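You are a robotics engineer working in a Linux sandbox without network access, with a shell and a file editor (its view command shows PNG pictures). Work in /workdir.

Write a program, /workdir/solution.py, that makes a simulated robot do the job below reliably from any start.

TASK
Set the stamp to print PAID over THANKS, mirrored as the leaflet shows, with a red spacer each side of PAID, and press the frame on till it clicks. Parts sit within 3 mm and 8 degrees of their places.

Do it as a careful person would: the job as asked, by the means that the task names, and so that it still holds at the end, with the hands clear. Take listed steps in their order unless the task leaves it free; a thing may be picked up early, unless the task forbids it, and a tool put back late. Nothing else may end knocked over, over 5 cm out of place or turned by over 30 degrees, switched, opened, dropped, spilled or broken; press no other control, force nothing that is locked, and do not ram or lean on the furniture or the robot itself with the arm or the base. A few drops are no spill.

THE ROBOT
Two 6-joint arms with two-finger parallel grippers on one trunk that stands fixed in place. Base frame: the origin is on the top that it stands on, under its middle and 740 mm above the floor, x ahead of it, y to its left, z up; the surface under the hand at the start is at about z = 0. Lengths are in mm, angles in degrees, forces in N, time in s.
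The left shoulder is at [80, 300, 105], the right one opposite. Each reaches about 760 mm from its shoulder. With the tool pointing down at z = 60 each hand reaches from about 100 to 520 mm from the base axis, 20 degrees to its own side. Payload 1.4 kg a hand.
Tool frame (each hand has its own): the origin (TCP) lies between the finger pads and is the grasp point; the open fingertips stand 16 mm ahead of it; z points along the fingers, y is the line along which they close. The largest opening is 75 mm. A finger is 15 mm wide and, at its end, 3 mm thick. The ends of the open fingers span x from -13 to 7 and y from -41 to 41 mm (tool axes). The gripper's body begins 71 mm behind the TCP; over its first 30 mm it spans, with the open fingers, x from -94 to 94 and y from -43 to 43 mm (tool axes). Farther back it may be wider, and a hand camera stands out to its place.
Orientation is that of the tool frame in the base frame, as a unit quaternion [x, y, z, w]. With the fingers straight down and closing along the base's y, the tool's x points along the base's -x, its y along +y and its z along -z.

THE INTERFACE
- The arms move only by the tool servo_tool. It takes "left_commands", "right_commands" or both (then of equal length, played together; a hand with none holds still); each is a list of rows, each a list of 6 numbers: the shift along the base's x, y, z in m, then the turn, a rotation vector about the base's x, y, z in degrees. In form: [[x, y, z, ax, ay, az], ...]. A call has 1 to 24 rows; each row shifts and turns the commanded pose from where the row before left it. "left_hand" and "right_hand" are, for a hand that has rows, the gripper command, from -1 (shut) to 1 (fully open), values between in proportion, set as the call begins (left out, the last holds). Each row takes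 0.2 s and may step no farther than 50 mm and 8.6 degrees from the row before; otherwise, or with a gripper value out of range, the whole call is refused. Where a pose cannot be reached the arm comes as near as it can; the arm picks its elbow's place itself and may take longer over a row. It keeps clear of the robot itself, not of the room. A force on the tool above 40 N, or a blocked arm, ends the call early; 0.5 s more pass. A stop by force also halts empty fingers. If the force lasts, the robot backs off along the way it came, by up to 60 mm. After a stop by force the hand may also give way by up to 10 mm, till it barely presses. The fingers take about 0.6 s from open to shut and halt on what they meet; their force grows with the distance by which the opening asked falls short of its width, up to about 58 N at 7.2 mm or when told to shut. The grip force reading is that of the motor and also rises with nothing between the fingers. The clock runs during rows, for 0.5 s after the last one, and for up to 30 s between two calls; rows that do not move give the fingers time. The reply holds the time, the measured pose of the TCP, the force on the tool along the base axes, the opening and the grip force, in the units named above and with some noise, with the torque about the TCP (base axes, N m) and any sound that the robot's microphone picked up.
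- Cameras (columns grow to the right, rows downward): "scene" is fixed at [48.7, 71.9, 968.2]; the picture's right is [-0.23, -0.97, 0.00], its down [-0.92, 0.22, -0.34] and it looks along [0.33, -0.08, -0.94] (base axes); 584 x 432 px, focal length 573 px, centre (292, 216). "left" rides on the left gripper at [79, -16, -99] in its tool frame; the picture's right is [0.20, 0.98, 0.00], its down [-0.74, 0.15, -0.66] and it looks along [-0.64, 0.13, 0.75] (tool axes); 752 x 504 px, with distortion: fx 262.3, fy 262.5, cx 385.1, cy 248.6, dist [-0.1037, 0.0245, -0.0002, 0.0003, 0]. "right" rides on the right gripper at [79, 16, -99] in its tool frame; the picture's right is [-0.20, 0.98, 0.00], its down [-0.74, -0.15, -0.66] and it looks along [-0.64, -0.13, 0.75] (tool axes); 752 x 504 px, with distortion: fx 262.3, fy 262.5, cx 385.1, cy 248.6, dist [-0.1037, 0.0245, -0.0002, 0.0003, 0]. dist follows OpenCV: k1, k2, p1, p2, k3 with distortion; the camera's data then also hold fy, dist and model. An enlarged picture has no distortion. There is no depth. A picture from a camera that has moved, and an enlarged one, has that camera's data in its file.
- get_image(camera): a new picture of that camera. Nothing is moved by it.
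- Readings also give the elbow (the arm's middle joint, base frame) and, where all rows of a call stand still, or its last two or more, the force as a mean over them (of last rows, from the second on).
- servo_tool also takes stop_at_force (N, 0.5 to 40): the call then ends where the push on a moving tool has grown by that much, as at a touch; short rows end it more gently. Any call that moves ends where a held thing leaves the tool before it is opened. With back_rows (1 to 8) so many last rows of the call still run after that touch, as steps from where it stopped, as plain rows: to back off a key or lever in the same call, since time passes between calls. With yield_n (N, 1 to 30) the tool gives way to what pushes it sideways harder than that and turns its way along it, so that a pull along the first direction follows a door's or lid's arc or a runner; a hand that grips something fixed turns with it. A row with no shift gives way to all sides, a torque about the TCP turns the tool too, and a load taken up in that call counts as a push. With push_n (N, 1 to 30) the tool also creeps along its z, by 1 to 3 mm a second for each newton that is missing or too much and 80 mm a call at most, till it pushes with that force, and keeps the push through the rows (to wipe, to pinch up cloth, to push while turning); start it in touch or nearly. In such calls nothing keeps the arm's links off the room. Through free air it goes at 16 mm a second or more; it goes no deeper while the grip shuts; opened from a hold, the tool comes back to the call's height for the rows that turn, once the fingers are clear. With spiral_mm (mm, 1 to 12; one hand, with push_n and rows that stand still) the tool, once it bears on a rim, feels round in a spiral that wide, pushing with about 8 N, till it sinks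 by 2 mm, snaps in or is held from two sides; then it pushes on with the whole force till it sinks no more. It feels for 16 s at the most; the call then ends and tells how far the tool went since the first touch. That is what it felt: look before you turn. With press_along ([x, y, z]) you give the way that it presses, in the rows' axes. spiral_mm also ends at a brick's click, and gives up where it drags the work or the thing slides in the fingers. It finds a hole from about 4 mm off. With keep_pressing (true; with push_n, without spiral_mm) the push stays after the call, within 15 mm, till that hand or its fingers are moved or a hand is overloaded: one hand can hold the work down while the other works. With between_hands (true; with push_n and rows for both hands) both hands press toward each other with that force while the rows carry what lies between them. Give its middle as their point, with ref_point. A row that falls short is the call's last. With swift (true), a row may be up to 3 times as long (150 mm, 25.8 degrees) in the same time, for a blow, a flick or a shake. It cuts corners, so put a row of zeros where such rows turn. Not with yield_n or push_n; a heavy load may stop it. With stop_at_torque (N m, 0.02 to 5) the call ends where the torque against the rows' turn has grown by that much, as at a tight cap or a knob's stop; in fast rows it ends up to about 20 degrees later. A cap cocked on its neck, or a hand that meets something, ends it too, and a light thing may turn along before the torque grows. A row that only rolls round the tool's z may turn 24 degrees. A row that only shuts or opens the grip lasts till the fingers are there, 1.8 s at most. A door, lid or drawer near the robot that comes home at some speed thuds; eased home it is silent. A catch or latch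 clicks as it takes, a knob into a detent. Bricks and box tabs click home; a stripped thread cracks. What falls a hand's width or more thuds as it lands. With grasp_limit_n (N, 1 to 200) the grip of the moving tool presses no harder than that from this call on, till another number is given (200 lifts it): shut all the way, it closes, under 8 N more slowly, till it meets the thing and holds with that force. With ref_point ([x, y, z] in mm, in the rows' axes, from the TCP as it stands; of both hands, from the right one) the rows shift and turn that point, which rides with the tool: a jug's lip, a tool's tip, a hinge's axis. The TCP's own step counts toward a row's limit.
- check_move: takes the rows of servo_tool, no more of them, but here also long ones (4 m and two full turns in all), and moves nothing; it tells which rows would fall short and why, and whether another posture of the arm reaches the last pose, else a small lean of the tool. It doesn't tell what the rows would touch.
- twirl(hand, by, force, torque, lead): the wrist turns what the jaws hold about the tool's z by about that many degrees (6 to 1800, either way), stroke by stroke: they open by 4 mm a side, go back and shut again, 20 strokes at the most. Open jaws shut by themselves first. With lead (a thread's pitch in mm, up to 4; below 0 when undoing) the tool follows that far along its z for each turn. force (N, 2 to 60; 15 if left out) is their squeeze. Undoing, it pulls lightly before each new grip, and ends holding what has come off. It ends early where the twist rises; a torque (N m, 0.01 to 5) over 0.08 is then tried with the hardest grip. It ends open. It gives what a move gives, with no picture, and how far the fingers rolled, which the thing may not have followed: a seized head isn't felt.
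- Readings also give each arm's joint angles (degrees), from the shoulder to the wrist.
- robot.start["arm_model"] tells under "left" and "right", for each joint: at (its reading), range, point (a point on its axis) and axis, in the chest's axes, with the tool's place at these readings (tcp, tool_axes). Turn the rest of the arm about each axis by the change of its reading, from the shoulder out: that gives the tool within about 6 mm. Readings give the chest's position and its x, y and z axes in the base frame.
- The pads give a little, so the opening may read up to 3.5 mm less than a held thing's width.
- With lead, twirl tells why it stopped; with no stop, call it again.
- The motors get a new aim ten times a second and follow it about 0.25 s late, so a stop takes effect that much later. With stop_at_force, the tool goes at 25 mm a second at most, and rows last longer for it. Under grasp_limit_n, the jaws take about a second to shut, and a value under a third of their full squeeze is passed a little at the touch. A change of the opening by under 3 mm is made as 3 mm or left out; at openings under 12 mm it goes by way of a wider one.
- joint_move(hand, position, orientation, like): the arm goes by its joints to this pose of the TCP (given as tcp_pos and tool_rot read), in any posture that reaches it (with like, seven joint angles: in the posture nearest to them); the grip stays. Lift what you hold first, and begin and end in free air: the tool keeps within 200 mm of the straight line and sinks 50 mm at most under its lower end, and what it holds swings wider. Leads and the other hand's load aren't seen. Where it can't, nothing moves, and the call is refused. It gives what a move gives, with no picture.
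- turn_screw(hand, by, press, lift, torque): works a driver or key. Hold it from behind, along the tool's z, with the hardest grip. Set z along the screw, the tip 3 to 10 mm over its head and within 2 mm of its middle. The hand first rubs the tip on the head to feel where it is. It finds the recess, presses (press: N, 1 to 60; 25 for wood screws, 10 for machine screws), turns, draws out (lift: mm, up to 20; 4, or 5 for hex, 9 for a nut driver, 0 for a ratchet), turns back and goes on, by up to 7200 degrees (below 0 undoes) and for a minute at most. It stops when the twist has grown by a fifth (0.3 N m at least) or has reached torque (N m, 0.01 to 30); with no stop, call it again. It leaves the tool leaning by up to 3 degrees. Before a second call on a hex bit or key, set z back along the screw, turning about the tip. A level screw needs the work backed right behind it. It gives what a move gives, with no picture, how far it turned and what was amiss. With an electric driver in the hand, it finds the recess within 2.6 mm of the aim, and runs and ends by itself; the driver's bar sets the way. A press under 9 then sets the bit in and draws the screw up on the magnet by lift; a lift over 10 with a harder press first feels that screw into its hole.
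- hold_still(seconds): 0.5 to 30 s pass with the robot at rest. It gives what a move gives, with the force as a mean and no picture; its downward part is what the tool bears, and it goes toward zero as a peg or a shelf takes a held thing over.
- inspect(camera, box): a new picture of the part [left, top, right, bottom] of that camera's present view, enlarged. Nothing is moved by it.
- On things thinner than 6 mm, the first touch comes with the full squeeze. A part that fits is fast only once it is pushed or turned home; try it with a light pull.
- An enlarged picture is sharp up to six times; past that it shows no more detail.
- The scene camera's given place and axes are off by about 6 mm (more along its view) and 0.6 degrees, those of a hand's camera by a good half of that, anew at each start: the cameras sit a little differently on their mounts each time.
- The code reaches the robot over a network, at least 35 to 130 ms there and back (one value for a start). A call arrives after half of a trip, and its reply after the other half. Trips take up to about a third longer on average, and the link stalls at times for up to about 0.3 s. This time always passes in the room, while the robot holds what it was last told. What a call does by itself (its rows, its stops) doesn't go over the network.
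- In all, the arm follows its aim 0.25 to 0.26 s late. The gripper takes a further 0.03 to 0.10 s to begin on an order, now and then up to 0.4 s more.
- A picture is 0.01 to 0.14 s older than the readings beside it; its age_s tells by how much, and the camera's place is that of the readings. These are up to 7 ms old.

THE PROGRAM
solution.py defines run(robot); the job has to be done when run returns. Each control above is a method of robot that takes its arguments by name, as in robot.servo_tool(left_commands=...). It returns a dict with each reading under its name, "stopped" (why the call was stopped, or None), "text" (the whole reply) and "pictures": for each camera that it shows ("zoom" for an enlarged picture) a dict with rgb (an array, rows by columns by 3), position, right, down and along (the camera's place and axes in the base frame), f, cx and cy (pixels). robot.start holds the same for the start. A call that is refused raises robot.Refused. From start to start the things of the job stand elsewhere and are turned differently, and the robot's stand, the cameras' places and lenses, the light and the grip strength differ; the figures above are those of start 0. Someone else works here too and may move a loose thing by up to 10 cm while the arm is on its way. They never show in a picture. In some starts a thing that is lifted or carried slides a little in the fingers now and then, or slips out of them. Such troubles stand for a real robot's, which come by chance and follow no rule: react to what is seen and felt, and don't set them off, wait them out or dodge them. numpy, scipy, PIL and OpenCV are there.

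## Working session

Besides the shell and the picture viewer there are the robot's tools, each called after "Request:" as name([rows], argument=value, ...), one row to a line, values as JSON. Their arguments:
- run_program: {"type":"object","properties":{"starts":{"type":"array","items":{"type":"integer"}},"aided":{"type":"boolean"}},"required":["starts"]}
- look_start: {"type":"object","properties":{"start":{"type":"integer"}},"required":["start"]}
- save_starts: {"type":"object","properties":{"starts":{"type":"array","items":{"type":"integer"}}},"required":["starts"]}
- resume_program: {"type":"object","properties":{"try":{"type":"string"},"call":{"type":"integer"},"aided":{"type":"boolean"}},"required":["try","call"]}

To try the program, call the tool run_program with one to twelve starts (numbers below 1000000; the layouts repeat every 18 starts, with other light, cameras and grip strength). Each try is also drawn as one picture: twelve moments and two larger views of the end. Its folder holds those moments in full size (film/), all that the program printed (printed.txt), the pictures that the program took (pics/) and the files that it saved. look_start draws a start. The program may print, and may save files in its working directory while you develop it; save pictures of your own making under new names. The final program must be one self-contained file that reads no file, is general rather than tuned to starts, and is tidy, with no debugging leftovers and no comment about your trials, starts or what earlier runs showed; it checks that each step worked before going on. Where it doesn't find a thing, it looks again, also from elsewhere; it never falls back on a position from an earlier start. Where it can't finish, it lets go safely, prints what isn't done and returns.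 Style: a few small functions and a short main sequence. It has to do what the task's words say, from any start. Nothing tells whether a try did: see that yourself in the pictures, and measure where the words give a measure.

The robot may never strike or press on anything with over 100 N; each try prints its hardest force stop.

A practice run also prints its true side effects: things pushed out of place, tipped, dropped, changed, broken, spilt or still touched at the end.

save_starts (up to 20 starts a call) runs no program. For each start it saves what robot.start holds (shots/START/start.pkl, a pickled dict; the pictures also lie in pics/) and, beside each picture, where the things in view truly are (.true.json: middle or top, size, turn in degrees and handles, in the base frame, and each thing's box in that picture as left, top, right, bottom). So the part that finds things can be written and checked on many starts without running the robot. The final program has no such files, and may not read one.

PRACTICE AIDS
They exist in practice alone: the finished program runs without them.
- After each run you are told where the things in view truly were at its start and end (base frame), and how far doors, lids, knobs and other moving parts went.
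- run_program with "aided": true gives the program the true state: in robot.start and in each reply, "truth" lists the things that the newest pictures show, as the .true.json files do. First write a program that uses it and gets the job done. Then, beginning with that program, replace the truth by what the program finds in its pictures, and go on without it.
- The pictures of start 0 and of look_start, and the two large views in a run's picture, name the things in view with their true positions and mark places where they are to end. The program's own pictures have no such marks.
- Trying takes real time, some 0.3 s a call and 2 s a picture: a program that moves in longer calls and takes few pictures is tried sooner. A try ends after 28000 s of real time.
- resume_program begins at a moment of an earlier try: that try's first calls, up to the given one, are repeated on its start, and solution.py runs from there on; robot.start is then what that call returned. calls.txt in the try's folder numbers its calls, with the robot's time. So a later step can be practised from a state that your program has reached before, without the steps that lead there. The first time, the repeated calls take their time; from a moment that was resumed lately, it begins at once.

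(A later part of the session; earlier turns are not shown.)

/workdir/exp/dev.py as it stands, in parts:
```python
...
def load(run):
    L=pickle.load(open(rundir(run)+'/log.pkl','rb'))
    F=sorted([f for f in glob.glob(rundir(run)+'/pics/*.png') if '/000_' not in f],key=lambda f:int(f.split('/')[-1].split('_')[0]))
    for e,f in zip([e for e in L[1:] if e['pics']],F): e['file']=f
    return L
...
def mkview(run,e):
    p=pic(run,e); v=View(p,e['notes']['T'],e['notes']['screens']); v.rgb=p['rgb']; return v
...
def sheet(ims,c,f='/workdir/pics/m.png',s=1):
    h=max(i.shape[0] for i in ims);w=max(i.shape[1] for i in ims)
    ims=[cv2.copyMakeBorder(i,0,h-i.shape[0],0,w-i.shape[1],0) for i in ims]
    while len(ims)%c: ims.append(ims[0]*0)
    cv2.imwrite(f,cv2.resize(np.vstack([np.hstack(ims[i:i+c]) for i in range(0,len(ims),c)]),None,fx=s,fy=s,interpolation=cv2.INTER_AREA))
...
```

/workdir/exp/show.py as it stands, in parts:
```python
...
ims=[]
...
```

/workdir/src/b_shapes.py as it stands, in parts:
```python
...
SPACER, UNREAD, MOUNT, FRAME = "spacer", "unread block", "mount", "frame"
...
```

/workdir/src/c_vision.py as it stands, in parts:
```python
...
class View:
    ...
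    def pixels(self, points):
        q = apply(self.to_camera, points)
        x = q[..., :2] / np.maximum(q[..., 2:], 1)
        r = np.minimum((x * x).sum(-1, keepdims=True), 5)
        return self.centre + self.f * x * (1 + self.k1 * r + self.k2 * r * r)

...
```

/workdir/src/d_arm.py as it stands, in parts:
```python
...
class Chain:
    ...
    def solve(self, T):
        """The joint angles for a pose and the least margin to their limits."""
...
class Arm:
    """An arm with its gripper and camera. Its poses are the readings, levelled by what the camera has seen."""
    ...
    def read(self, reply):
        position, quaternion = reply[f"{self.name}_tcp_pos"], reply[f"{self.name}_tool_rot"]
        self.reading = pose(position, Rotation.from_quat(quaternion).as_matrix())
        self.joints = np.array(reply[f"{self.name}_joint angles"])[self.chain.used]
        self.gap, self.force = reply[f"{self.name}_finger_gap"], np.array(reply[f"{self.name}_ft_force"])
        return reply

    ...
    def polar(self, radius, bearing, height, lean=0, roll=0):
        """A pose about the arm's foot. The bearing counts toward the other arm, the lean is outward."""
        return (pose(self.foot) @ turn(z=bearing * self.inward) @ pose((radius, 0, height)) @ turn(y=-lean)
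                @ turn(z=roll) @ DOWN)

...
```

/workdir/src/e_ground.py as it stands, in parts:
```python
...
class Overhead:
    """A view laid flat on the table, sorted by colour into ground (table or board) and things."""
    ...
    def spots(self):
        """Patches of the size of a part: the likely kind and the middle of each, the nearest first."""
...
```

```bash
cd /workdir; cat src/f_plan.py src/g_act.py src/h_stamp.py src/z_main.py; cat build.py exp/logger.py
```

```text
# ---------------------------------------------------------------- choosing grips and places

LEANS = (0, -12, 12, -24, 24, -36, 36)  # above 0 the fingers' heel comes down, below 0 the camera
SIDES = (X, -X, Y, -Y)


class Setback(Exception):
    """A step did not work."""


class OutOfReach(Setback):
    """This arm cannot do the step."""


def grips(thing):
    """Tool poses that take the thing across two faces, the most upright first."""
    for lean, axis, sense in product(LEANS, (1,) if thing.name == FRAME else (1, 0, 2), (1, -1)):
        across = sense * thing.T[:3, axis]
        if abs(across[2]) < .5:
            standing = thing.name != FRAME and abs(thing.T[2, 2]) > .7
            tips = (12 if standing else 2 if thing.name == FRAME else 4) + 7 * np.sin(np.radians(abs(lean)))
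            along = unit(np.cross(across, -Z))
            yield (pose([*thing.place[:2], thing.foot + tips], np.c_[along, across, np.cross(along, across)])
                   @ pose((standing * np.clip(lean / 6, -4, 0), 0, 0)) @ turn(y=lean) @ pose(-TIP))


def in_hand(thing, grip):
    return Thing(thing.name, inv(grip) @ thing.T)


def width(load):
    return load.shape.size[abs(load.T[1, :3]).argmax()]


def fits(arm, grip, gap, heights, foot=0):
    """Whether the open hand has room at this pose, and reaches it from above."""
    return (headroom(heights, apply(raised(grip, -foot), hand_points(gap))) > 2
            and arm.reaches(grip, raised(grip, 38)))


def seating(left, load, slot):
    """The likeness of a held thing with which the hand can set it in the slot, the camera over the filled side."""
    for T in load.likenesses():
        tool = slot @ inv(T)
        if T[1, 1] > .9 and T[2, 2] < -.88 and left.reaches(tool, raised(tool, 42)):
            return T


def rest_lean(load, up):
    """The lean at which a held thing, let go, comes to rest with this side up."""
    for T in load.likenesses():
        x, y, z = T[:3, :3] @ up
        lean = np.degrees(np.arctan2(x, -z))
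        if abs(y) < .3 and abs(lean) < 56.5:
            return np.clip(lean, -37, 37), T


def useful(left, thing, slot, heights):
    """Whether the left hand could take it from here and seat it, or else stand it up."""
    for grip in grips(thing):
        load = in_hand(thing, grip)
        if (load.T[1, 1] > .9 and load.T[2, 2] < -.99 if thing.upright else rest_lean(load, Z)):
            if fits(left, grip, round(width(load) + 12), heights) and left.chain.solve(grip)[1] > 12:
                return True
    return False


def staging(bench, arm, left, load, ups, slot, without=None):
    """Tool poses for setting a held thing down on clear, even ground where it is of use to the left hand."""
    heights = bench.heights(16, without)
    free = room(~bench.step & ~bench.solid() & (heights == 0))
    spots = [p for p in TABLE[::10, ::10].reshape(-1, 3) if p[0] > 120 and free[cells(p)] > 22
             and 190 < left.place_of(p)[0] < 380 and 170 < arm.place_of(p)[0] < 400]
    spots.sort(key=lambda p: -min(free[cells(p)], 50) + .1 * max(left.place_of(p)[0], arm.place_of(p)[0]))
    for lean, T in filter(None, (rest_lean(load, up) for up in ups)):
        for spot, roll in product(spots[:40:2], (0, 30, -30, 60, -60, 90, -90)):
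            tool = pose(spot) @ turn(z=heading(spot - arm.foot) + roll) @ DOWN @ turn(y=lean) @ pose(-T[:3, 3])
            up = (tool @ T)[:3, abs((tool @ T)[2, :3]).argmax()]
            rest = Thing(load.name, pose(spot, aligning(up * np.sign(up[2]), Z) @ (tool @ T)[:3, :3]))
            tool, rest.T = raised(tool, -rest.foot), raised(rest.T, -rest.foot)
            if (free[cells(rest.points)].min() > 8 and fits(arm, tool, round(width(load) + 12), heights)
                    and any(useful(left, Thing(load.name, like), slot, heights) for like in rest.likenesses())):
                yield tool, rest


def choose_grip(bench, arm, left, thing, slot):
    """A grip that brings the thing a step on: into its slot, upright to the left hand, or at least nearer."""
    heights = bench.heights(3, thing)
    options = [g for g in grips(thing) if fits(arm, g, round(width(in_hand(thing, g)) + 12), heights, thing.foot)]
    options.sort(key=lambda grip: -min(arm.chain.solve(grip)[1], 10))
    allowed = lru_cache(lambda i: any(True for _ in routes(bench, arm, raised(options[i], 38), options[i])))
    tests = [lambda load: arm is left and load.name != UNREAD and seating(left, load, slot) is not None] + [
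        lambda load, ups=ups: any(staging(bench, arm, left, load, ups, slot, thing)) for ups in ([Z], SIDES)]
    for test, i in product(tests, range(len(options))):
        if test(in_hand(thing, options[i])) and allowed(i):
            return options[i]
    raise OutOfReach(f"the {arm.name} hand has no grip on the {thing.name}")


def routes(bench, arm, goal, *onward):
    """Ways to a pose that pass over the things and that the robot allows."""
    heights, hubs = bench.heights(12), [arm.polar(210, arm.place_of(T[:3, 3])[1], 125) for T in (arm.pose, goal)]
    needed = min(15, *(headroom(heights, arm.points(T)) - 2 for T in (arm.pose, goal)))
    for via in ([], hubs[:1], hubs[1:], hubs):
        way = arm.path(*via, goal)
        if (via is hubs or all(headroom(heights, arm.points(T)) > needed for T in way[1:-1])) and arm.allows(*via, goal, *onward):
            yield way


# ---------------------------------------------------------------- moving things


def travel(bench, arm, *goals, gap=None):
    """Go to the first of these poses that can be reached."""
    for goal in goals:
        for way in routes(bench, arm, goal) if arm.reaches(goal) else ():
            if arm.play(rows(way), gap)["stopped"]:
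                raise Setback(f"the {arm.name} arm was stopped on its way")
            return
    raise OutOfReach(f"the {arm.name} arm has no way there")


def lift(arm, height, **options):
    while height > 20 and not arm.reaches(raised(arm.pose, height)):
        height -= 5
    arm.move(raised(arm.pose, height), **options)


def park(bench, arm):
    rest = arm.polar(210, -15, 125)
    if apart(arm.pose[:3, 3], rest[:3, 3]) > 30:
        travel(bench, arm, rest)


def survey_poses(arm):
    far = [arm.polar(300, bearing, 110) for bearing in ((0, 35, 65) if arm.name == "left" else (0, 25, 50))]
    near = [arm.polar(175, bearing, 110, lean) for bearing, lean in
            (((50, 0), (90, 0), (125, 0)) if arm.name == "left" else ((100, 0), (60, -15), (5, -15)))]
    return far + near


def calibrate(bench, arm):
    views = []
    for T in survey_poses(arm)[:3]:
        arm.play(rows(arm.path(T)), 75)
        views.append(arm.look(apply(arm.pose, (6, 0, 15)), 48))
    arm.calibrate(views)


def survey(bench, arm, done=lambda: False):
    for T in survey_poses(arm):
        with suppress(Setback):
            travel(bench, arm, T, gap=75)
            bench.scan(arm)
        if done():
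            break


def visit(bench, arm, point):
    """Look at a place from close by. Gives the thing that is nearest to it."""
    bearing, heights = heading(point - arm.foot), bench.heights(12)
    views = [pose([*point[:2], 15]) @ turn(z=bearing + roll) @ DOWN @ turn(y=lean) @ pose((-ahead, 0, -85))
             for ahead, lean in ((30, 0), (30, 20), (-25, 0), (-25, -15), (-90, -15), (-160, 0))
             for roll in (0, 45, -45, 90, -90)]
    views = [T for T in views if headroom(heights, arm.points(T)) > 10 and arm.place_of(T[:3, 3])[0] > 140]
    travel(bench, arm, *views, gap=None if arm.load else 75)
    return bench.scan(arm, point)


def approach(bench, arm, thing):
    """Look closely at a thing, which may have been moved. Gives it as it is now."""
    names = (thing.name, UNREAD) if thing.name != UNREAD else (*GLYPHS, UNREAD)
    seen = visit(bench, arm, thing.place)
    if not (seen and seen.name in names and apart(seen.place, thing.place) < 120) and thing in bench.things:
        seen = bench.examine(arm, thing.name if thing.name in (MOUNT, FRAME, SPACER) else UNREAD, thing.place)
        if seen:
            arm.level(seen)
        elif thing.name != MOUNT:
            thing.name = None
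    if not (seen and seen.name in names):
        raise Setback(f"the {names[0]} is not where it was")
    return seen


def check_load(arm):
    """See how the held thing sits in the fingers: it can slide, and turn about the line of the grip."""
    thing = arm.carried()
    if arm.gap < width(arm.load) - 6:
        arm.load = None
        raise Setback(f"the {thing.name} is not in the fingers")
    slack = np.r_[3, 3, 3, .1 + 6 * abs(arm.load.T[1, :3]).round()]
    seen = follow(arm.look(thing.place, thing.shape.radius + 7), thing, 7, slack)
    debug("load", offset(arm.carried().T, thing.T), seen)
    arm.load.T = inv(arm.pose) @ thing.T
    return seen


def take(bench, arm, thing, grip):
    held = in_hand(thing, grip)
    travel(bench, arm, raised(grip, 38), gap=width(held) + 12)
    height, reach = 38, 12
    for _ in range(8):
        if not follow(arm.look(thing.place, thing.shape.radius + reach + 3), thing, reach):
            raise Setback(f"the {thing.name} is not where it was")
        arm.level(thing)
        grip = thing.T @ inv(held.T)
        if apart(grip[:3, 3], arm.pose[:3, 3]) < 3 or height == 38:
            height = {38: 24, 24: 7, 7: 0}[height]
        arm.move(raised(grip, height), 10)
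        if height == 0:
            break
        reach = 5
    else:
        raise Setback(f"the hand did not settle over the {thing.name}")
    arm.grip(0)
    held.T[[0, 2], 3] = apply(inv(arm.pose), thing.place)[[0, 2]]
    arm.load = held
    bench.things.remove(thing)
    lift(arm, 55)
    check_load(arm)


def lower(arm, depth, step=3):
    """Go down till the hand is held up, and ease off. Tells whether it touched."""
    start, lags = arm.pose[2, 3], []
    for i in range(1, int(depth / step) + 1):
        arm.play([[0, 0, -step / 1000, 0, 0, 0]])
        lags.append(arm.pose[2, 3] - (start - i * step))
        if i > 2 and lags[-1] > np.median(lags[1:-1][:4]) + 3:
            arm.play([[0, 0, .002, 0, 0, 0]])
            return True
    return False


def set_down(bench, arm, left, slot):
    """Set the load down where the left hand can go on with it."""
    def plan():
        for ups in ([Z], SIDES):
            for tool, rest in staging(bench, arm, left, arm.load, ups, slot):
                if any(True for _ in routes(bench, arm, raised(tool, 38), tool)):
                    return tool, rest
        raise Setback(f"no room for the {arm.load.name}")

    visit(bench, arm, plan()[1].place)
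    check_load(arm)
    tool, rest = plan()
    travel(bench, arm, raised(tool, 38))
    arm.move(raised(tool, 26))
    lower(arm, 48)
    rest.T[:3, 3] = arm.carried().place
    arm.grip(width(arm.load) + 12)
    arm.load = None
    bench.things.append(rest)
    lift(arm, 45)


# ---------------------------------------------------------------- the stamp

ROWS = ((15.5, (SPACER, *"DIAP", SPACER)), (-15.5, "SKNAHT"))  # as seen from above, left to right
DEPTH = 9.2


def slots():
    """Each block's name, its pose in the mount's axes and its play on the open side."""
    for y, names in ROWS:
        for i, name in enumerate(names):
            yield name, pose((14 * i - 35.9, y, SHAPES[name].size[2] / 2 - DEPTH)), min(5, .9 + 14 * (5 - i))


class Stamp:
    """The mount and the parts in it, which are posed in the mount's axes."""

    def __init__(self, bench, arm):
        self.bench, self.arm, self.parts = bench, arm, []
        self.lengthwise = bench.named(MOUNT)[0].place - arm.foot

    @property
    def mount(self):
        mount = self.bench.named(MOUNT)[0]
        mount.T = max(mount.likenesses(), key=lambda T: T[:3, 0] @ self.lengthwise)
        self.lengthwise = mount.T[:3, 0]
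        return mount

    def sight(self, reach=4):
        """Look at the mount past the fingers and what they hold."""
        arm, mount = self.arm, self.mount
        close = reach < 5 and arm.load and arm.load.name != FRAME
        view = arm.look(*((apply(arm.carried().T, (0, 0, -12)), 48) if close else (mount.place, 58 + reach)), hiding=True)
        view.screens += [(mount.T @ part.T, part.shape.boxes) for part in self.parts]
        tilt = 2 if reach > 4 else .2
        if not follow(view, mount, reach, (10, 10, 10, tilt, tilt, 4)):
            raise Setback("the mount is not where it was")
        return view

    def miss(self, slot):
        """Where the load is, seen from a pose in the mount's axes."""
        return offset(self.mount.T @ slot, self.arm.carried().T)

    def shift(self, by):
        """Move the hand along the mount's axes, and look."""
        self.arm.move(pose(self.mount.T[:3, :3] @ by) @ self.arm.pose, 3)
        return self.sight()

    def hover(self, slot):
        """Bring the load high over its slot, and see just where both are."""
        arm = self.arm
        travel(self.bench, arm, raised(self.mount.T @ slot @ inv(arm.load.T), 42))
        arm.move(raised(self.mount.T @ slot @ inv(arm.load.T), 40))
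        check_load(arm)
        self.sight(12)
        arm.level(self.mount)

    def align(self, slot, tolerance):
        """Bring the load to a pose in the mount's axes."""
        arm, gain = self.arm, 1
        for _ in range(6):
            arm.move(nudge(arm.carried().T, gain * offset(arm.carried().T, self.mount.T @ slot)) @ inv(arm.load.T), 8)
            self.sight()
            debug("align", self.miss(slot), arm.force)
            if (abs(self.miss(slot)) < tolerance).all():
                return
            if self.miss(slot)[2] > 6:
                raise Setback(f"the {arm.load.name} is held up above its place")
            gain = .75

    def find(self, view, part):
        """How far a part that is in the mount seems to be from its pose. A raised one seems to lie along the row."""
        seen = Thing(part.name, self.mount.T @ part.T)
        view.screens = view.screens[:1] + [(self.mount.T @ p.T, p.shape.boxes) for p in self.parts if p is not part]
        view.screens.append((self.mount.T, self.mount.shape.boxes))
        return offset(self.mount.T @ part.T, seen.T) if follow(view, seen, 5, (10, 10, .05, .2, .2, 4)) else np.full(6, 99.)


def seat(stamp, slot, play):
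    """Lower the held block into the channel beside its neighbour, and slide it up against it."""
    arm, beside = stamp.arm, slot @ pose((play, 0, 0))
    stamp.hover(beside)
    along_row = .6 if play < 2 else 3
    if play < 2:
        stamp.align(raised(beside, 29), (along_row, 1, 3, 2, 2, 1.5))
    stamp.align(raised(beside, 13), (along_row + .3, .8, 2.5, 2, 2, 1.5))
    stamp.shift((0, 0, 2 - stamp.miss(slot)[2]))
    debug("down", stamp.miss(slot), arm.force)
    if stamp.miss(slot)[2] > 5.5:
        raise Setback(f"the {arm.load.name} did not enter the channel")
    for _ in range(3):
        before = stamp.miss(slot)
        stamp.shift((-before[0] - .7 if play > 2 else 0, 0, .5 - before[2]))
        debug("slide", stamp.miss(slot), arm.force, stamp.mount.place)
        if play < 2 or stamp.miss(slot)[0] < .3 or stamp.miss(slot)[0] > before[0] - .3:
            break
    part = Thing(arm.load.name, slot)
    arm.grip(22)
    arm.load = None
    stamp.parts.append(part)
    lift(arm, 24)
    arm.grip(45)
    debug("end", stamp.find(stamp.sight(6), part))
    lift(arm, 20)


# ---------------------------------------------------------------- the job


def look_for(bench, arms, *names):
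    """Survey the table anew till such a thing shows."""
    for arm in arms:
        if not bench.named(*names):
            park(bench, arms[arm is arms[0]])
            survey(bench, arm, lambda: bench.named(*names))
    if not bench.named(*names):
        raise Setback(f"no {names[0]} is in sight")


def pick_up(bench, arms, name, slot, swap):
    """Take the part, or else a block that has to be stood up to be read."""
    left, right = arms
    look_for(bench, arms, name, *[UNREAD] * (name in GLYPHS))
    thing = min(bench.named(name) or bench.named(UNREAD), key=lambda t: (not t.upright, left.place_of(t.place)[0]))
    arm = arms[(left.place_of(thing.place)[0] > max(410, right.place_of(thing.place)[0])) != swap]
    park(bench, arms[arm is left])
    thing = approach(bench, arm, thing)
    debug("take", arm.name, thing.name, thing.place, round(thing.T[2, 2], 2))
    if thing.name in (name, UNREAD):
        take(bench, arm, thing, choose_grip(bench, arm, left, thing, slot))


def install(bench, arms, stamp, name, slot, finish):
    """Get a part to the left hand, by way of the table if need be, and put it in. Tells whether that worked."""
    left, swap, misses = arms[0], False, 0
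    for _ in range(24):
        place, holder = stamp.mount.T @ slot, next((arm for arm in arms if arm.load), None)
        ready = seating(left, left.load, place) if left.load and left.load.name == name and misses < 3 else None
        try:
            if ready is not None:
                left.load.T, misses = ready, misses + 1
                if misses > 1:
                    approach(bench, left, stamp.mount)
                finish()
                return True
            if holder:
                set_down(bench, holder, left, place)
                swap, misses = False, 0
            else:
                pick_up(bench, arms, name, place, swap)
        except Setback as setback:
            swap ^= isinstance(setback, OutOfReach)
            for arm in arms:
                if arm.pose[2, 3] < 85:
                    lift(arm, 40)
    return False


def run(robot):
    arms, bench = [Arm(robot, name) for name in ("left", "right")], Bench()
    for arm in arms:
        arm.play(rows(arm.path(arm.polar(210, -15, 125))))
    for arm in arms[::-1]:
        calibrate(bench, arm)
        survey(bench, arm)
        park(bench, arm)
    debug("things", *[f"{t.name}{t.place.round().astype(int).tolist()}{'' if t.upright else '*'}" for t in bench.things])
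    stamp = Stamp(bench, arms[0])
    for name, slot, play in slots():
        if not install(bench, arms, stamp, name, slot, lambda: seat(stamp, slot, play)):
            return
    park(bench, arms[0])
import sys,glob
parts=sorted(glob.glob('/workdir/src/[a-y]_*.py'))
args=sys.argv[1:]
if args==['final']: parts+=['/workdir/src/z_main.py']
elif not args: parts+=['/workdir/src/z_main.py','/workdir/exp/logger.py']
else: parts+=['/workdir/exp/'+a for a in args]+['/workdir/exp/logger.py']
s=''.join(open(p).read() for p in parts); compile(s,'solution.py','exec'); open('/workdir/solution.py','w').write(s); print(len(s.splitlines()),'lines')


# ---- development harness
import pickle, traceback, time as _time
np.set_printoptions(suppress=True, precision=2, linewidth=200)
LOG = []
def tname(t):
    n = t['name']; return SPACER if 'spacer' in n else n[7].upper() if n.startswith('letter') else MOUNT if 'mount' in n else FRAME if 'frame' in n else n
class Spy:
    def __init__(s, r):
        s._r = r; s.start = r.start; s.Refused = r.Refused; s.truth = r.start.get('truth'); s.n = 0; s._log('start', {}, r.start)
    def _log(s, kind, kw, r):
        e = {k: v for k, v in r.items() if k != 'pictures'}; e['kind'] = kind; e['args'] = kw; e['n'] = s.n; s.n += 1
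        e['pics'] = {c: {k: v for k, v in p.items() if k != 'rgb'} for c, p in (r.get('pictures') or {}).items()}
        if r.get('truth'): s.truth = r['truth']
        s.last = r; LOG.append(e)
    def __getattr__(s, name):
        f = getattr(s._r, name)
        def g(**kw):
            r = f(**kw); s._log(name, kw, r); return r
        return g
def note(**kw): LOG[-1].setdefault('notes', {}).update(kw)
_look = Arm.look
def _look2(self, *a, **k):
    v = _look(self, *a, **k); v.n = LOG[-1]['n']; note(T=v.T, screens=v.screens, tool=self.pose, arm=self.name); return v
Arm.look = _look2
def debug(*a):
    print(LOG[-1]['n'], *[' '.join('%5.1f' % x for x in b) + ' |' if isinstance(b, np.ndarray) else b for b in a])
def _init(self, m):
    Exception.__init__(self, m); debug('SETBACK', m)
Setback.__init__ = _init
_fit = fit; _last = [None]
def fit(view, shape, T, *a, **k):
    r = _fit(view, shape, T, *a, **k); _last[0] = r; return r
def _note(view, name, val):
    d = LOG[view.n].setdefault('notes', {}); d['fit%s%d' % (name, len(d))] = val
_follow = follow
def follow(view, thing, *a, **k):
    r = _follow(view, thing, *a, **k); _note(view, thing.name, _last[0])
    if not r: debug('follow failed', thing.name, view.n, round(_last[0][1], 2))
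    return r
_identify = identify
def identify(view, kind, point):
    name, T = _identify(view, kind, point); _note(view, name or kind, (T, _fit(view, SHAPES[name], T, (.15,))[1] if name else 0)); LOG[view.n]['notes']['spot'] = (kind, point); return name, T
_run = run
def run(robot):
    spy = Spy(robot); t0 = _time.process_time()
    try: _run(spy)
    except Exception: traceback.print_exc(file=__import__('sys').stdout)
    finally:
        pickle.dump(LOG, open('log.pkl', 'wb')); print('calls', spy.n, 'cpu', round(_time.process_time() - t0))
```

Request:
run_program(starts=[9], aided=true)

```text
start 9: the program ran to its end; ended at 67 s after 76 calls; force stops 0; side effects: none; picture: runs/014_start9/film.png
truly, at the start (base frame, mm): stamp mount middle [285.0, 198.0, 18.0], turned 58.0 degrees; blank spacer middle [302.0, -17.0, 19.0], turned 77.0 degrees; letter p block middle [452.0, -138.0, 21.0], turned -35.0 degrees; letter a block middle [268.0, -129.0, 21.0], turned -99.0 degrees; letter i block middle [80.0, 30.0, 13.0], turned -42.0 degrees; letter d block middle [138.0, -51.0, 13.0], turned -135.0 degrees; blank spacer middle [269.0, 62.0, 19.0], turned -34.0 degrees; letter t block middle [174.0, 55.0, 21.0], turned -75.0 degrees; letter h block middle [402.0, -171.0, 21.0], turned -53.0 degrees; letter a block middle [355.0, -164.0, 21.0], turned 33.0 degrees; letter n block middle [430.0, 61.0, 21.0], turned -165.0 degrees; letter k block middle [287.0, -169.0, 21.0], turned -14.0 degrees; letter s block middle [33.0, -160.0, 13.0], turned 42.0 degrees; type frame middle [435.0, -50.0, 13.0], turned -90.0 degrees; stamp leaflet middle [570.0, 220.0, 133.0], turned -90.0 degrees; letter l block middle [315.0, -78.0, 21.0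], turned 176.0 degrees
truly, at the end (base frame, mm): stamp mount middle [285.0, 198.0, 18.0], turned 58.0 degrees; blank spacer middle [302.0, -17.0, 19.0], turned 77.0 degrees; letter p block middle [452.0, -138.0, 21.0], turned -35.0 degrees; letter a block middle [268.0, -129.0, 21.0], turned -99.0 degrees; letter i block middle [80.0, 30.0, 13.0], turned -42.0 degrees; letter d block middle [138.0, -51.0, 13.0], turned -135.0 degrees; blank spacer middle [269.0, 62.0, 19.0], turned -34.0 degrees; letter t block middle [174.0, 55.0, 21.0], turned -75.0 degrees; letter h block middle [402.0, -171.0, 21.0], turned -53.0 degrees; letter a block middle [355.0, -164.0, 21.0], turned 33.0 degrees; letter n block middle [430.0, 61.0, 21.0], turned -165.0 degrees; letter k block middle [287.0, -169.0, 21.0], turned -14.0 degrees; letter s block middle [33.0, -160.0, 13.0], turned 42.0 degrees; type frame middle [435.0, -50.0, 13.0], turned -90.0 degrees; letter l block middle [315.0, -78.0, 21.0], turned 176.0 degrees; type board middle [320.0, -50.0, 4.0], turned -90.0 degrees
32 SETBACK the right arm has no way there
76 SETBACK the left arm has no way there
Traceback (most recent call last):
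  File "solution.py", line 1196, in run
    try: _run(spy)
         ~~~~^^^^^
  File "solution.py", line 1142, in run
    park(bench, arm)
    ~~~~^^^^^^^^^^^^
  File "solution.py", line 853, in park
    travel(bench, arm, rest)
    ~~~~~~^^^^^^^^^^^^^^^^^^
  File "solution.py", line 841, in travel
    raise OutOfReach(f"the {arm.name} arm has no way there")
<run_path>.OutOfReach: the left arm has no way there
calls 77 cpu 21
```

```bash
cd /workdir; cat exp/dev.py; python - <<'E'
import pickle
L=pickle.load(open('runs/014_start9/log.pkl','rb'))
for e in L[60:]:
    print(e['n'],e['kind'],e.get('left_tcp_pos'),e.get('left_joint angles'), e['text'][:400] if e['kind']=='check_move' else '')
print()
for e in L[26:36]:
    print(e['n'],e['kind'],e.get('right_tcp_pos'),e.get('right_joint angles'), e['text'][:400] if e['kind']=='check_move' else '')
E
```

```text
import pickle,glob,time,sys,json
import numpy as np
np.set_printoptions(suppress=True,precision=2,linewidth=220)
for f in sorted(glob.glob('/workdir/src/[a-y]_*.py')): exec(compile(open(f).read(),f,'exec'))
import os
if os.path.exists('/workdir/pics/m.png'): os.remove('/workdir/pics/m.png')
def rundir(run):
    a,_,b=str(run).partition(':'); return glob.glob(f'/workdir/runs/{int(a):03d}_start{b or "*"}')[0]
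def load(run):
    L=pickle.load(open(rundir(run)+'/log.pkl','rb'))
    F=sorted([f for f in glob.glob(rundir(run)+'/pics/*.png') if '/000_' not in f],key=lambda f:int(f.split('/')[-1].split('_')[0]))
    for e,f in zip([e for e in L[1:] if e['pics']],F): e['file']=f
    return L
def pic(run,e):
    (c,p),=e['pics'].items(); f=e['file']; return dict(p,rgb=np.ascontiguousarray(cv2.imread(f)[...,::-1]))
def mkview(run,e):
    p=pic(run,e); v=View(p,e['notes']['T'],e['notes']['screens']); v.rgb=p['rgb']; return v
def draw(v,name,T,im=None,k=1,col=(0,255,0)):
    im=cv2.resize(v.rgb[...,::-1],None,fx=k,fy=k,interpolation=cv2.INTER_CUBIC) if im is None else im
    P,D,L,w=(SHAPES[name] if isinstance(name,str) else name).edges(apply(inv(T),v.eye)); P=L[np.arange(len(L)),w.argmax(1)]; P=apply(T,P); P=P[v.shows(P)]
    for p in (v.pixels(P)+.5)*k-.5: cv2.circle(im,(int(p[0]*16),int(p[1]*16)),16,col,-1,cv2.LINE_AA,4)
    return im
def sheet(ims,c,f='/workdir/pics/m.png',s=1):
    h=max(i.shape[0] for i in ims);w=max(i.shape[1] for i in ims)
    ims=[cv2.copyMakeBorder(i,0,h-i.shape[0],0,w-i.shape[1],0) for i in ims]
    while len(ims)%c: ims.append(ims[0]*0)
    cv2.imwrite(f,cv2.resize(np.vstack([np.hstack(ims[i:i+c]) for i in range(0,len(ims),c)]),None,fx=s,fy=s,interpolation=cv2.INTER_AREA))
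def tname(t):
    n=t['name']; return SPACER if 'spacer' in n else n[7].upper() if n.startswith('letter') else MOUNT if 'mount' in n else FRAME if 'frame' in n else None
def rd(e,h): return pose(e[h+'_tcp_pos'],Rotation.from_quat(e[h+'_tool_rot']).as_matrix())
60 inspect None None 
61 inspect None None 
62 inspect None None 
63 inspect None None 
64 check_move None None every row is in reach
65 servo_tool [172.6, 165.7, 110.7] [48.4, -14.9, 0.0, 120.2, 71.1, 87.8, -1.8] 
66 get_image None None 
67 inspect None None 
68 check_move None None every row is in reach
69 servo_tool [59.8, 124.0, 111.0] [88.3, -14.5, 0.0, 119.9, 71.3, 87.8, -1.5] 
70 get_image None None 
71 inspect None None 
72 check_move None None every row is in reach
73 servo_tool [-40.7, 157.3, 110.1] [123.5, -14.8, 0.0, 120.3, 71.2, 87.8, -1.8] 
74 get_image None None 
75 inspect None None 
76 check_move None None left hand would fall short: row 3, 4, 5, 6, 7, 8, 9, 10, 11, 12, 13, 14, 15, 16, 17, 18, 19, 20, 21, 22, 23, 24 (row 3: the arm would meet the robot's body; short by 20.0 mm and 5.0 degrees; another posture of the arm reaches the last pose)

26 servo_tool [254.3, -70.4, 109.2] [49.6, 16.6, 0.0, 89.2, 74.9, 89.6, -0.5] 
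27 get_image None None 
28 inspect None None 
29 inspect None None 
30 inspect None None 
31 inspect None None 
32 check_move None None right hand would fall short: row 12, 13 (row 12: the arm would meet the robot's body; short by 13.0 mm and 3.0 degrees; another posture of the arm reaches the last pose)
33 check_move None None every row is in reach
34 servo_tool [148.2, -145.8, 109.3] [59.9, 2.3, 0.0, 110.0, 82.1, 89.6, -0.4] 
35 get_image None None 
```

```bash
cd /workdir; cat exp/c1.py | head -20; python - <<'E'
exec(open('exp/dev.py').read())
class R: pass
r=R(); r.start=pickle.load(open('shots/9/start.pkl','rb'))
a=Arm(r,'left')
print(a.chain.limits)
for rad in (120,140,150,165,180,210):
    print(rad,a.chain.solve(a.polar(rad,20,125)))
E
```

```text
from dev import *
L=load(12)
for e in L[-9:]: print(e['n'],e['kind'],e['text'][:300] if e['kind']=='check_move' else e.get('right_tcp_pos'))
class R: start=pickle.load(open('/workdir/shots/9/start.pkl','rb'))
for h in('left','right'):
    a=Arm(R,h)
    for T in survey_poses(a): print(h,T[:3,3],*a.chain.solve(T))
[[-148.  173.]
 [ -88.  118.]
 [   2.  175.]
 [ -88.   88.]
 [   2.  178.]
 [-118.  118.]]
120 (array([ 20.02, -24.01, 123.42,  80.58,  90.  ,   0.01]), np.float64(7.417799561996546))
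140 (array([ 20.02, -19.45, 120.63,  78.81,  90.  ,   0.01]), np.float64(9.18868947236453))
150 (array([ 20.02, -17.19, 119.12,  78.07,  90.  ,   0.01]), np.float64(9.931705061972195))
165 (array([ 20.02, -13.84, 116.7 ,  77.13,  90.  ,   0.01]), np.float64(10.871593518882008))
180 (array([ 20.02, -10.51, 114.11,  76.39,  90.  ,   0.01]), np.float64(11.605221242085918))
210 (array([ 20.01,  -3.94, 108.41,  75.53,  90.  ,   0.01]), np.float64(12.469065747366159))
```

```bash
cd /workdir; sed -i 's/arm.polar(210, arm.place_of(T\[:3, 3\])\[1\], 125)/arm.polar(165, arm.place_of(T[:3, 3])[1], 125)/' src/f_plan.py; python build.py
```

```text
1199 lines
```

Request:
run_program(starts=[9,7], aided=true)

```text
start 9: the program ran to its end; ended at 83 s after 83 calls; force stops 0; side effects: none; picture: runs/015_start9/film.png
truly, at the start (base frame, mm): stamp mount middle [285.0, 198.0, 18.0], turned 58.0 degrees; blank spacer middle [302.0, -17.0, 19.0], turned 77.0 degrees; letter p block middle [452.0, -138.0, 21.0], turned -35.0 degrees; letter a block middle [268.0, -129.0, 21.0], turned -99.0 degrees; letter i block middle [80.0, 30.0, 13.0], turned -42.0 degrees; letter d block middle [138.0, -51.0, 13.0], turned -135.0 degrees; blank spacer middle [269.0, 62.0, 19.0], turned -34.0 degrees; letter t block middle [174.0, 55.0, 21.0], turned -75.0 degrees; letter h block middle [402.0, -171.0, 21.0], turned -53.0 degrees; letter a block middle [355.0, -164.0, 21.0], turned 33.0 degrees; letter n block middle [430.0, 61.0, 21.0], turned -165.0 degrees; letter k block middle [287.0, -169.0, 21.0], turned -14.0 degrees; letter s block middle [33.0, -160.0, 13.0], turned 42.0 degrees; type frame middle [435.0, -50.0, 13.0], turned -90.0 degrees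; stamp leaflet middle [570.0, 220.0, 133.0], turned -90.0 degrees; letter l block middle [315.0, -78.0, 21.0], turned 176.0 degrees
truly, at the end (base frame, mm): stamp mount middle [285.0, 198.0, 18.0], turned 58.0 degrees; blank spacer middle [302.0, -17.0, 19.0], turned 77.0 degrees; letter p block middle [452.0, -138.0, 21.0], turned -35.0 degrees; letter a block middle [268.0, -129.0, 21.0], turned -99.0 degrees; letter i block middle [80.0, 30.0, 13.0], turned -42.0 degrees; letter d block middle [138.0, -51.0, 13.0], turned -135.0 degrees; blank spacer middle [269.0, 62.0, 19.0], turned -34.0 degrees; letter t block middle [174.0, 55.0, 21.0], turned -75.0 degrees; letter h block middle [402.0, -171.0, 21.0], turned -53.0 degrees; letter a block middle [355.0, -164.0, 21.0], turned 33.0 degrees; letter n block middle [430.0, 61.0, 21.0], turned -165.0 degrees; letter k block middle [287.0, -169.0, 21.0], turned -14.0 degrees; letter s block middle [33.0, -160.0, 13.0], turned 42.0 degrees; type frame middle [435.0, -50.0, 13.0], turned -90.0 degrees; letter l block middle [315.0, -78.0, 21.0], turned 176.0 degrees; stamp leaflet middle [570.0, 220.0, 133.0], turned -90.0 degrees
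83 things A[355, -163, 18] H[402, -170, 20] P[454, -138, 21] spacer[301, -13, 18] A[267, -129, 20] D[127, -71, 12] S[30, -160, 13] K[285, -169, 19] mount[282, 189, 34] spacer[265, 46, 20] N[423, 46, 17] T[167, 43, 22] E[251, -38, 21] spacer[294, -34, 19] I[55, 14, 17]
Traceback (most recent call last):
  File "solution.py", line 1196, in run
    try: _run(spy)
         ~~~~^^^^^
  File "solution.py", line 1146, in run
    if not install(bench, arms, stamp, name, slot, lambda: seat(stamp, slot, play)):
           ~~~~~~~^^^^^^^^^^^^^^^^^^^^^^^^^^^^^^^^^^^^^^^^^^^^^^^^^^^^^^^^^^^^^^^^^
  File "solution.py", line 1126, in install
    pick_up(bench, arms, name, place, swap)
    ~~~~~~~^^^^^^^^^^^^^^^^^^^^^^^^^^^^^^^^
  File "solution.py", line 1101, in pick_up
    arm = arms[(left.place_of(thing.place)[0] > max(410, right.place_of(thing.place)[0])) != swap]
          ~~~~^^^^^^^^^^^^^^^^^^^^^^^^^^^^^^^^^^^^^^^^^^^^^^^^^^^^^^^^^^^^^^^^^^^^^^^^^^^^^^^^^^^^
TypeError: list indices must be integers or slices, not numpy.bool
calls 84 cpu 23

start 7: the program ran to its end; ended at 73 s after 80 calls; force stops 0; side effects: none; picture: runs/015_start7/film.png
truly, at the start (base frame, mm): stamp mount middle [267.0, 72.0, 18.0], turned 92.0 degrees; blank spacer middle [418.0, -139.0, 19.0], turned -92.0 degrees; letter p block middle [474.0, -269.0, 21.0], turned 27.0 degrees; letter a block middle [347.0, -297.0, 7.0], turned 175.0 degrees; letter d block middle [202.0, -145.0, 7.0], turned -97.0 degrees; blank spacer middle [433.0, -74.0, 19.0], turned 142.0 degrees; letter t block middle [160.0, -49.0, 13.0], turned 32.0 degrees; letter h block middle [514.0, -228.0, 21.0], turned 167.0 degrees; letter a block middle [471.0, -63.0, 21.0], turned 78.0 degrees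; letter n block middle [422.0, -240.0, 21.0], turned -95.0 degrees; letter k block middle [420.0, -298.0, 8.0], turned -170.0 degrees; letter s block middle [273.0, -204.0, 21.0], turned 107.0 degrees; type frame middle [485.0, -150.0, 13.0], turned -90.0 degrees; stamp leaflet middle [544.0, 224.0, 133.0], turned -107.0 degrees; letter l block middle [365.0, -178.0, 21.0], turned 176.0 degrees; type board middle [370.0, -150.0, 4.0], turned -90.0 degrees
truly, at the end (base frame, mm): stamp mount middle [267.0, 72.0, 18.0], turned 92.0 degrees; blank spacer middle [418.0, -139.0, 19.0], turned -92.0 degrees; letter p block middle [474.0, -269.0, 21.0], turned 27.0 degrees; letter a block middle [347.0, -297.0, 7.0], turned 175.0 degrees; letter i block middle [245.0, -293.0, 7.0], turned -23.0 degrees; letter d block middle [202.0, -145.0, 7.0], turned -97.0 degrees; blank spacer middle [433.0, -74.0, 19.0], turned 142.0 degrees; letter t block middle [160.0, -49.0, 13.0], turned 32.0 degrees; letter a block middle [471.0, -63.0, 21.0], turned 78.0 degrees; letter n block middle [422.0, -240.0, 21.0], turned -95.0 degrees; letter k block middle [420.0, -298.0, 8.0], turned -170.0 degrees; letter s block middle [273.0, -204.0, 21.0], turned 107.0 degrees; type frame middle [485.0, -150.0, 13.0], turned -90.0 degrees; letter l block middle [365.0, -178.0, 21.0], turned 176.0 degrees; letter e block middle [310.0, -122.0, 21.0], turned -91.0 degrees; type board middle [370.0, -150.0, 4.0], turned -90.0 degrees
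80 things unread block[346, -298, 6]* unread block[419, -298, 6]* L[359, -164, 17] P[474, -270, 16] spacer[422, -128, 14] spacer[435, -74, 15] S[263, -192, 20] A[473, -54, 19] N[414, -225, 16] None[63, -199, 16] unread block[201, -146, 5]* unread block[241, -292, 4]* T[160, -48, 5] mount[262, 68, 23]
Traceback (most recent call last):
  File "solution.py", line 1196, in run
    try: _run(spy)
         ~~~~^^^^^
  File "solution.py", line 1146, in run
    if not install(bench, arms, stamp, name, slot, lambda: seat(stamp, slot, play)):
           ~~~~~~~^^^^^^^^^^^^^^^^^^^^^^^^^^^^^^^^^^^^^^^^^^^^^^^^^^^^^^^^^^^^^^^^^
  File "solution.py", line 1126, in install
    pick_up(bench, arms, name, place, swap)
    ~~~~~~~^^^^^^^^^^^^^^^^^^^^^^^^^^^^^^^^
  File "solution.py", line 1101, in pick_up
    arm = arms[(left.place_of(thing.place)[0] > max(410, right.place_of(thing.place)[0])) != swap]
          ~~~~^^^^^^^^^^^^^^^^^^^^^^^^^^^^^^^^^^^^^^^^^^^^^^^^^^^^^^^^^^^^^^^^^^^^^^^^^^^^^^^^^^^^
TypeError: list indices must be integers or slices, not numpy.bool
calls 81 cpu 20
```

```bash
cd /workdir; sed -i 's/arm = arms\[(left.place_of(thing.place)\[0\] > max(410, right.place_of(thing.place)\[0\])) != swap\]/arm = left if (left.place_of(thing.place)[0] < max(410, right.place_of(thing.place)[0])) != swap else right/' src/z_main.py; cat exp/show.py; cat > exp/o1.py <<'E'
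from dev import *
run=sys.argv[1]; L=load(run); ims=[]
lo,hi=map(int,sys.argv[2].split('-')) if len(sys.argv)>2 else (0,90)
for e in L[lo:hi]:
    if e['kind']=='get_image':
        v=mkview(run,e); o=Overhead(v); im=v.rgb[...,::-1].copy()
        for k,p in o.spots():
            u=v.pixels(p).astype(int); cv2.circle(im,tuple(u),14,(0,255,0) if k==UNREAD else (0,0,255) if k==SPACER else (255,0,255),2)
        cv2.putText(im,str(e['n']),(5,25),0,.9,(255,255,255),2); ims.append(im)
    if 'spot' in e.get('notes',{}):
        k,p=e['notes']['spot']; print(e['n'],k,p.round(),[(n,round(f[1],2)) for n,f in e['notes'].items() if n.startswith('fit')])
sheet(ims,4,s=.6)
E
cd exp; python o1.py 15:7
```

```text
# show.py run n1 n2 ... : pictures with noted fits
from dev import *
run=sys.argv[1]; L=load(run); a=sys.argv[2:]; s=.5; c=4
ns=[]
for x in a:
    if x.startswith('s='): s=float(x[2:])
    elif x.startswith('c='): c=int(x[2:])
    elif '-' in x: lo,hi=map(int,x.split('-')); ns+=[e['n'] for e in L[lo:hi+1] if 'T' in e.get('notes',{})]
    else: ns.append(max(e['n'] for e in L[:int(x)+1] if e['pics']))
ims=[]
for n in ns:
    e=L[n]; v=mkview(run,e); im=np.ascontiguousarray(v.rgb[...,::-1]); txt=str(n)
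    for k,val in e['notes'].items():
        if k.startswith('fit'): im=draw(v,k[3:].rstrip('0123456789'),val[0],im); txt+=f' {k[3:9]} {val[1]:.2f}'
    cv2.putText(im,txt,(5,28),0,.9,(0,255,255),2); ims.append(im)
sheet(ims,min(c,len(ims)),s=s)
12 unread block [ 352. -297.   16.] [('fitunread block4', np.float64(0.96))]
13 unread block [ 413. -298.   16.] [('fitunread block4', np.float64(0.93))]
14 unread block [ 367. -176.   16.] [('fitL4', np.float64(0.96))]
15 unread block [ 312. -118.   16.] [('fitE4', np.float64(0.95))]
16 unread block [ 475. -271.   16.] [('fitP4', np.float64(0.94))]
17 spacer [ 420. -139.   16.] [('fitspacer4', np.float64(0.95))]
18 spacer [436. -73.  16.] [('fitspacer4', np.float64(0.94))]
22 unread block [ 272. -195.   16.] [('fitS4', np.float64(0.96))]
23 unread block [465. -56.  16.] [('fitA4', np.float64(0.88))]
27 unread block [ 198. -127.   16.] [('fitunread block4', np.float64(1.0))]
28 unread block [153. -31.  16.] [('fitT4', np.float64(0.92))]
29 unread block [293.  55.  16.] [('fitunread block4', 0)]
30 unread block [ 416. -227.   16.] [('fitN4', np.float64(0.9))]
34 unread block [ 173. -127.   16.] [('fitunread block4', np.float64(0.9))]
35 unread block [  63. -199.   16.] [('fitunread block4', 0)]
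39 unread block [ 189. -134.   16.] [('fitunread block4', np.float64(0.86))]
40 unread block [ 230. -276.   16.] [('fitunread block4', np.float64(0.95))]
44 unread block [ 239. -292.   16.] [('fitunread block4', np.float64(0.96))]
45 unread block [162. -61.  16.] [('fitT4', np.float64(0.93))]
60 mount [266.  82.  32.] [('fitmount4', np.float64(0.72))]
64 mount [281.  77.  32.] [('fitmount4', np.float64(0.58))]
68 mount [259.  72.  32.] [('fitmount4', np.float64(0.53))]
```

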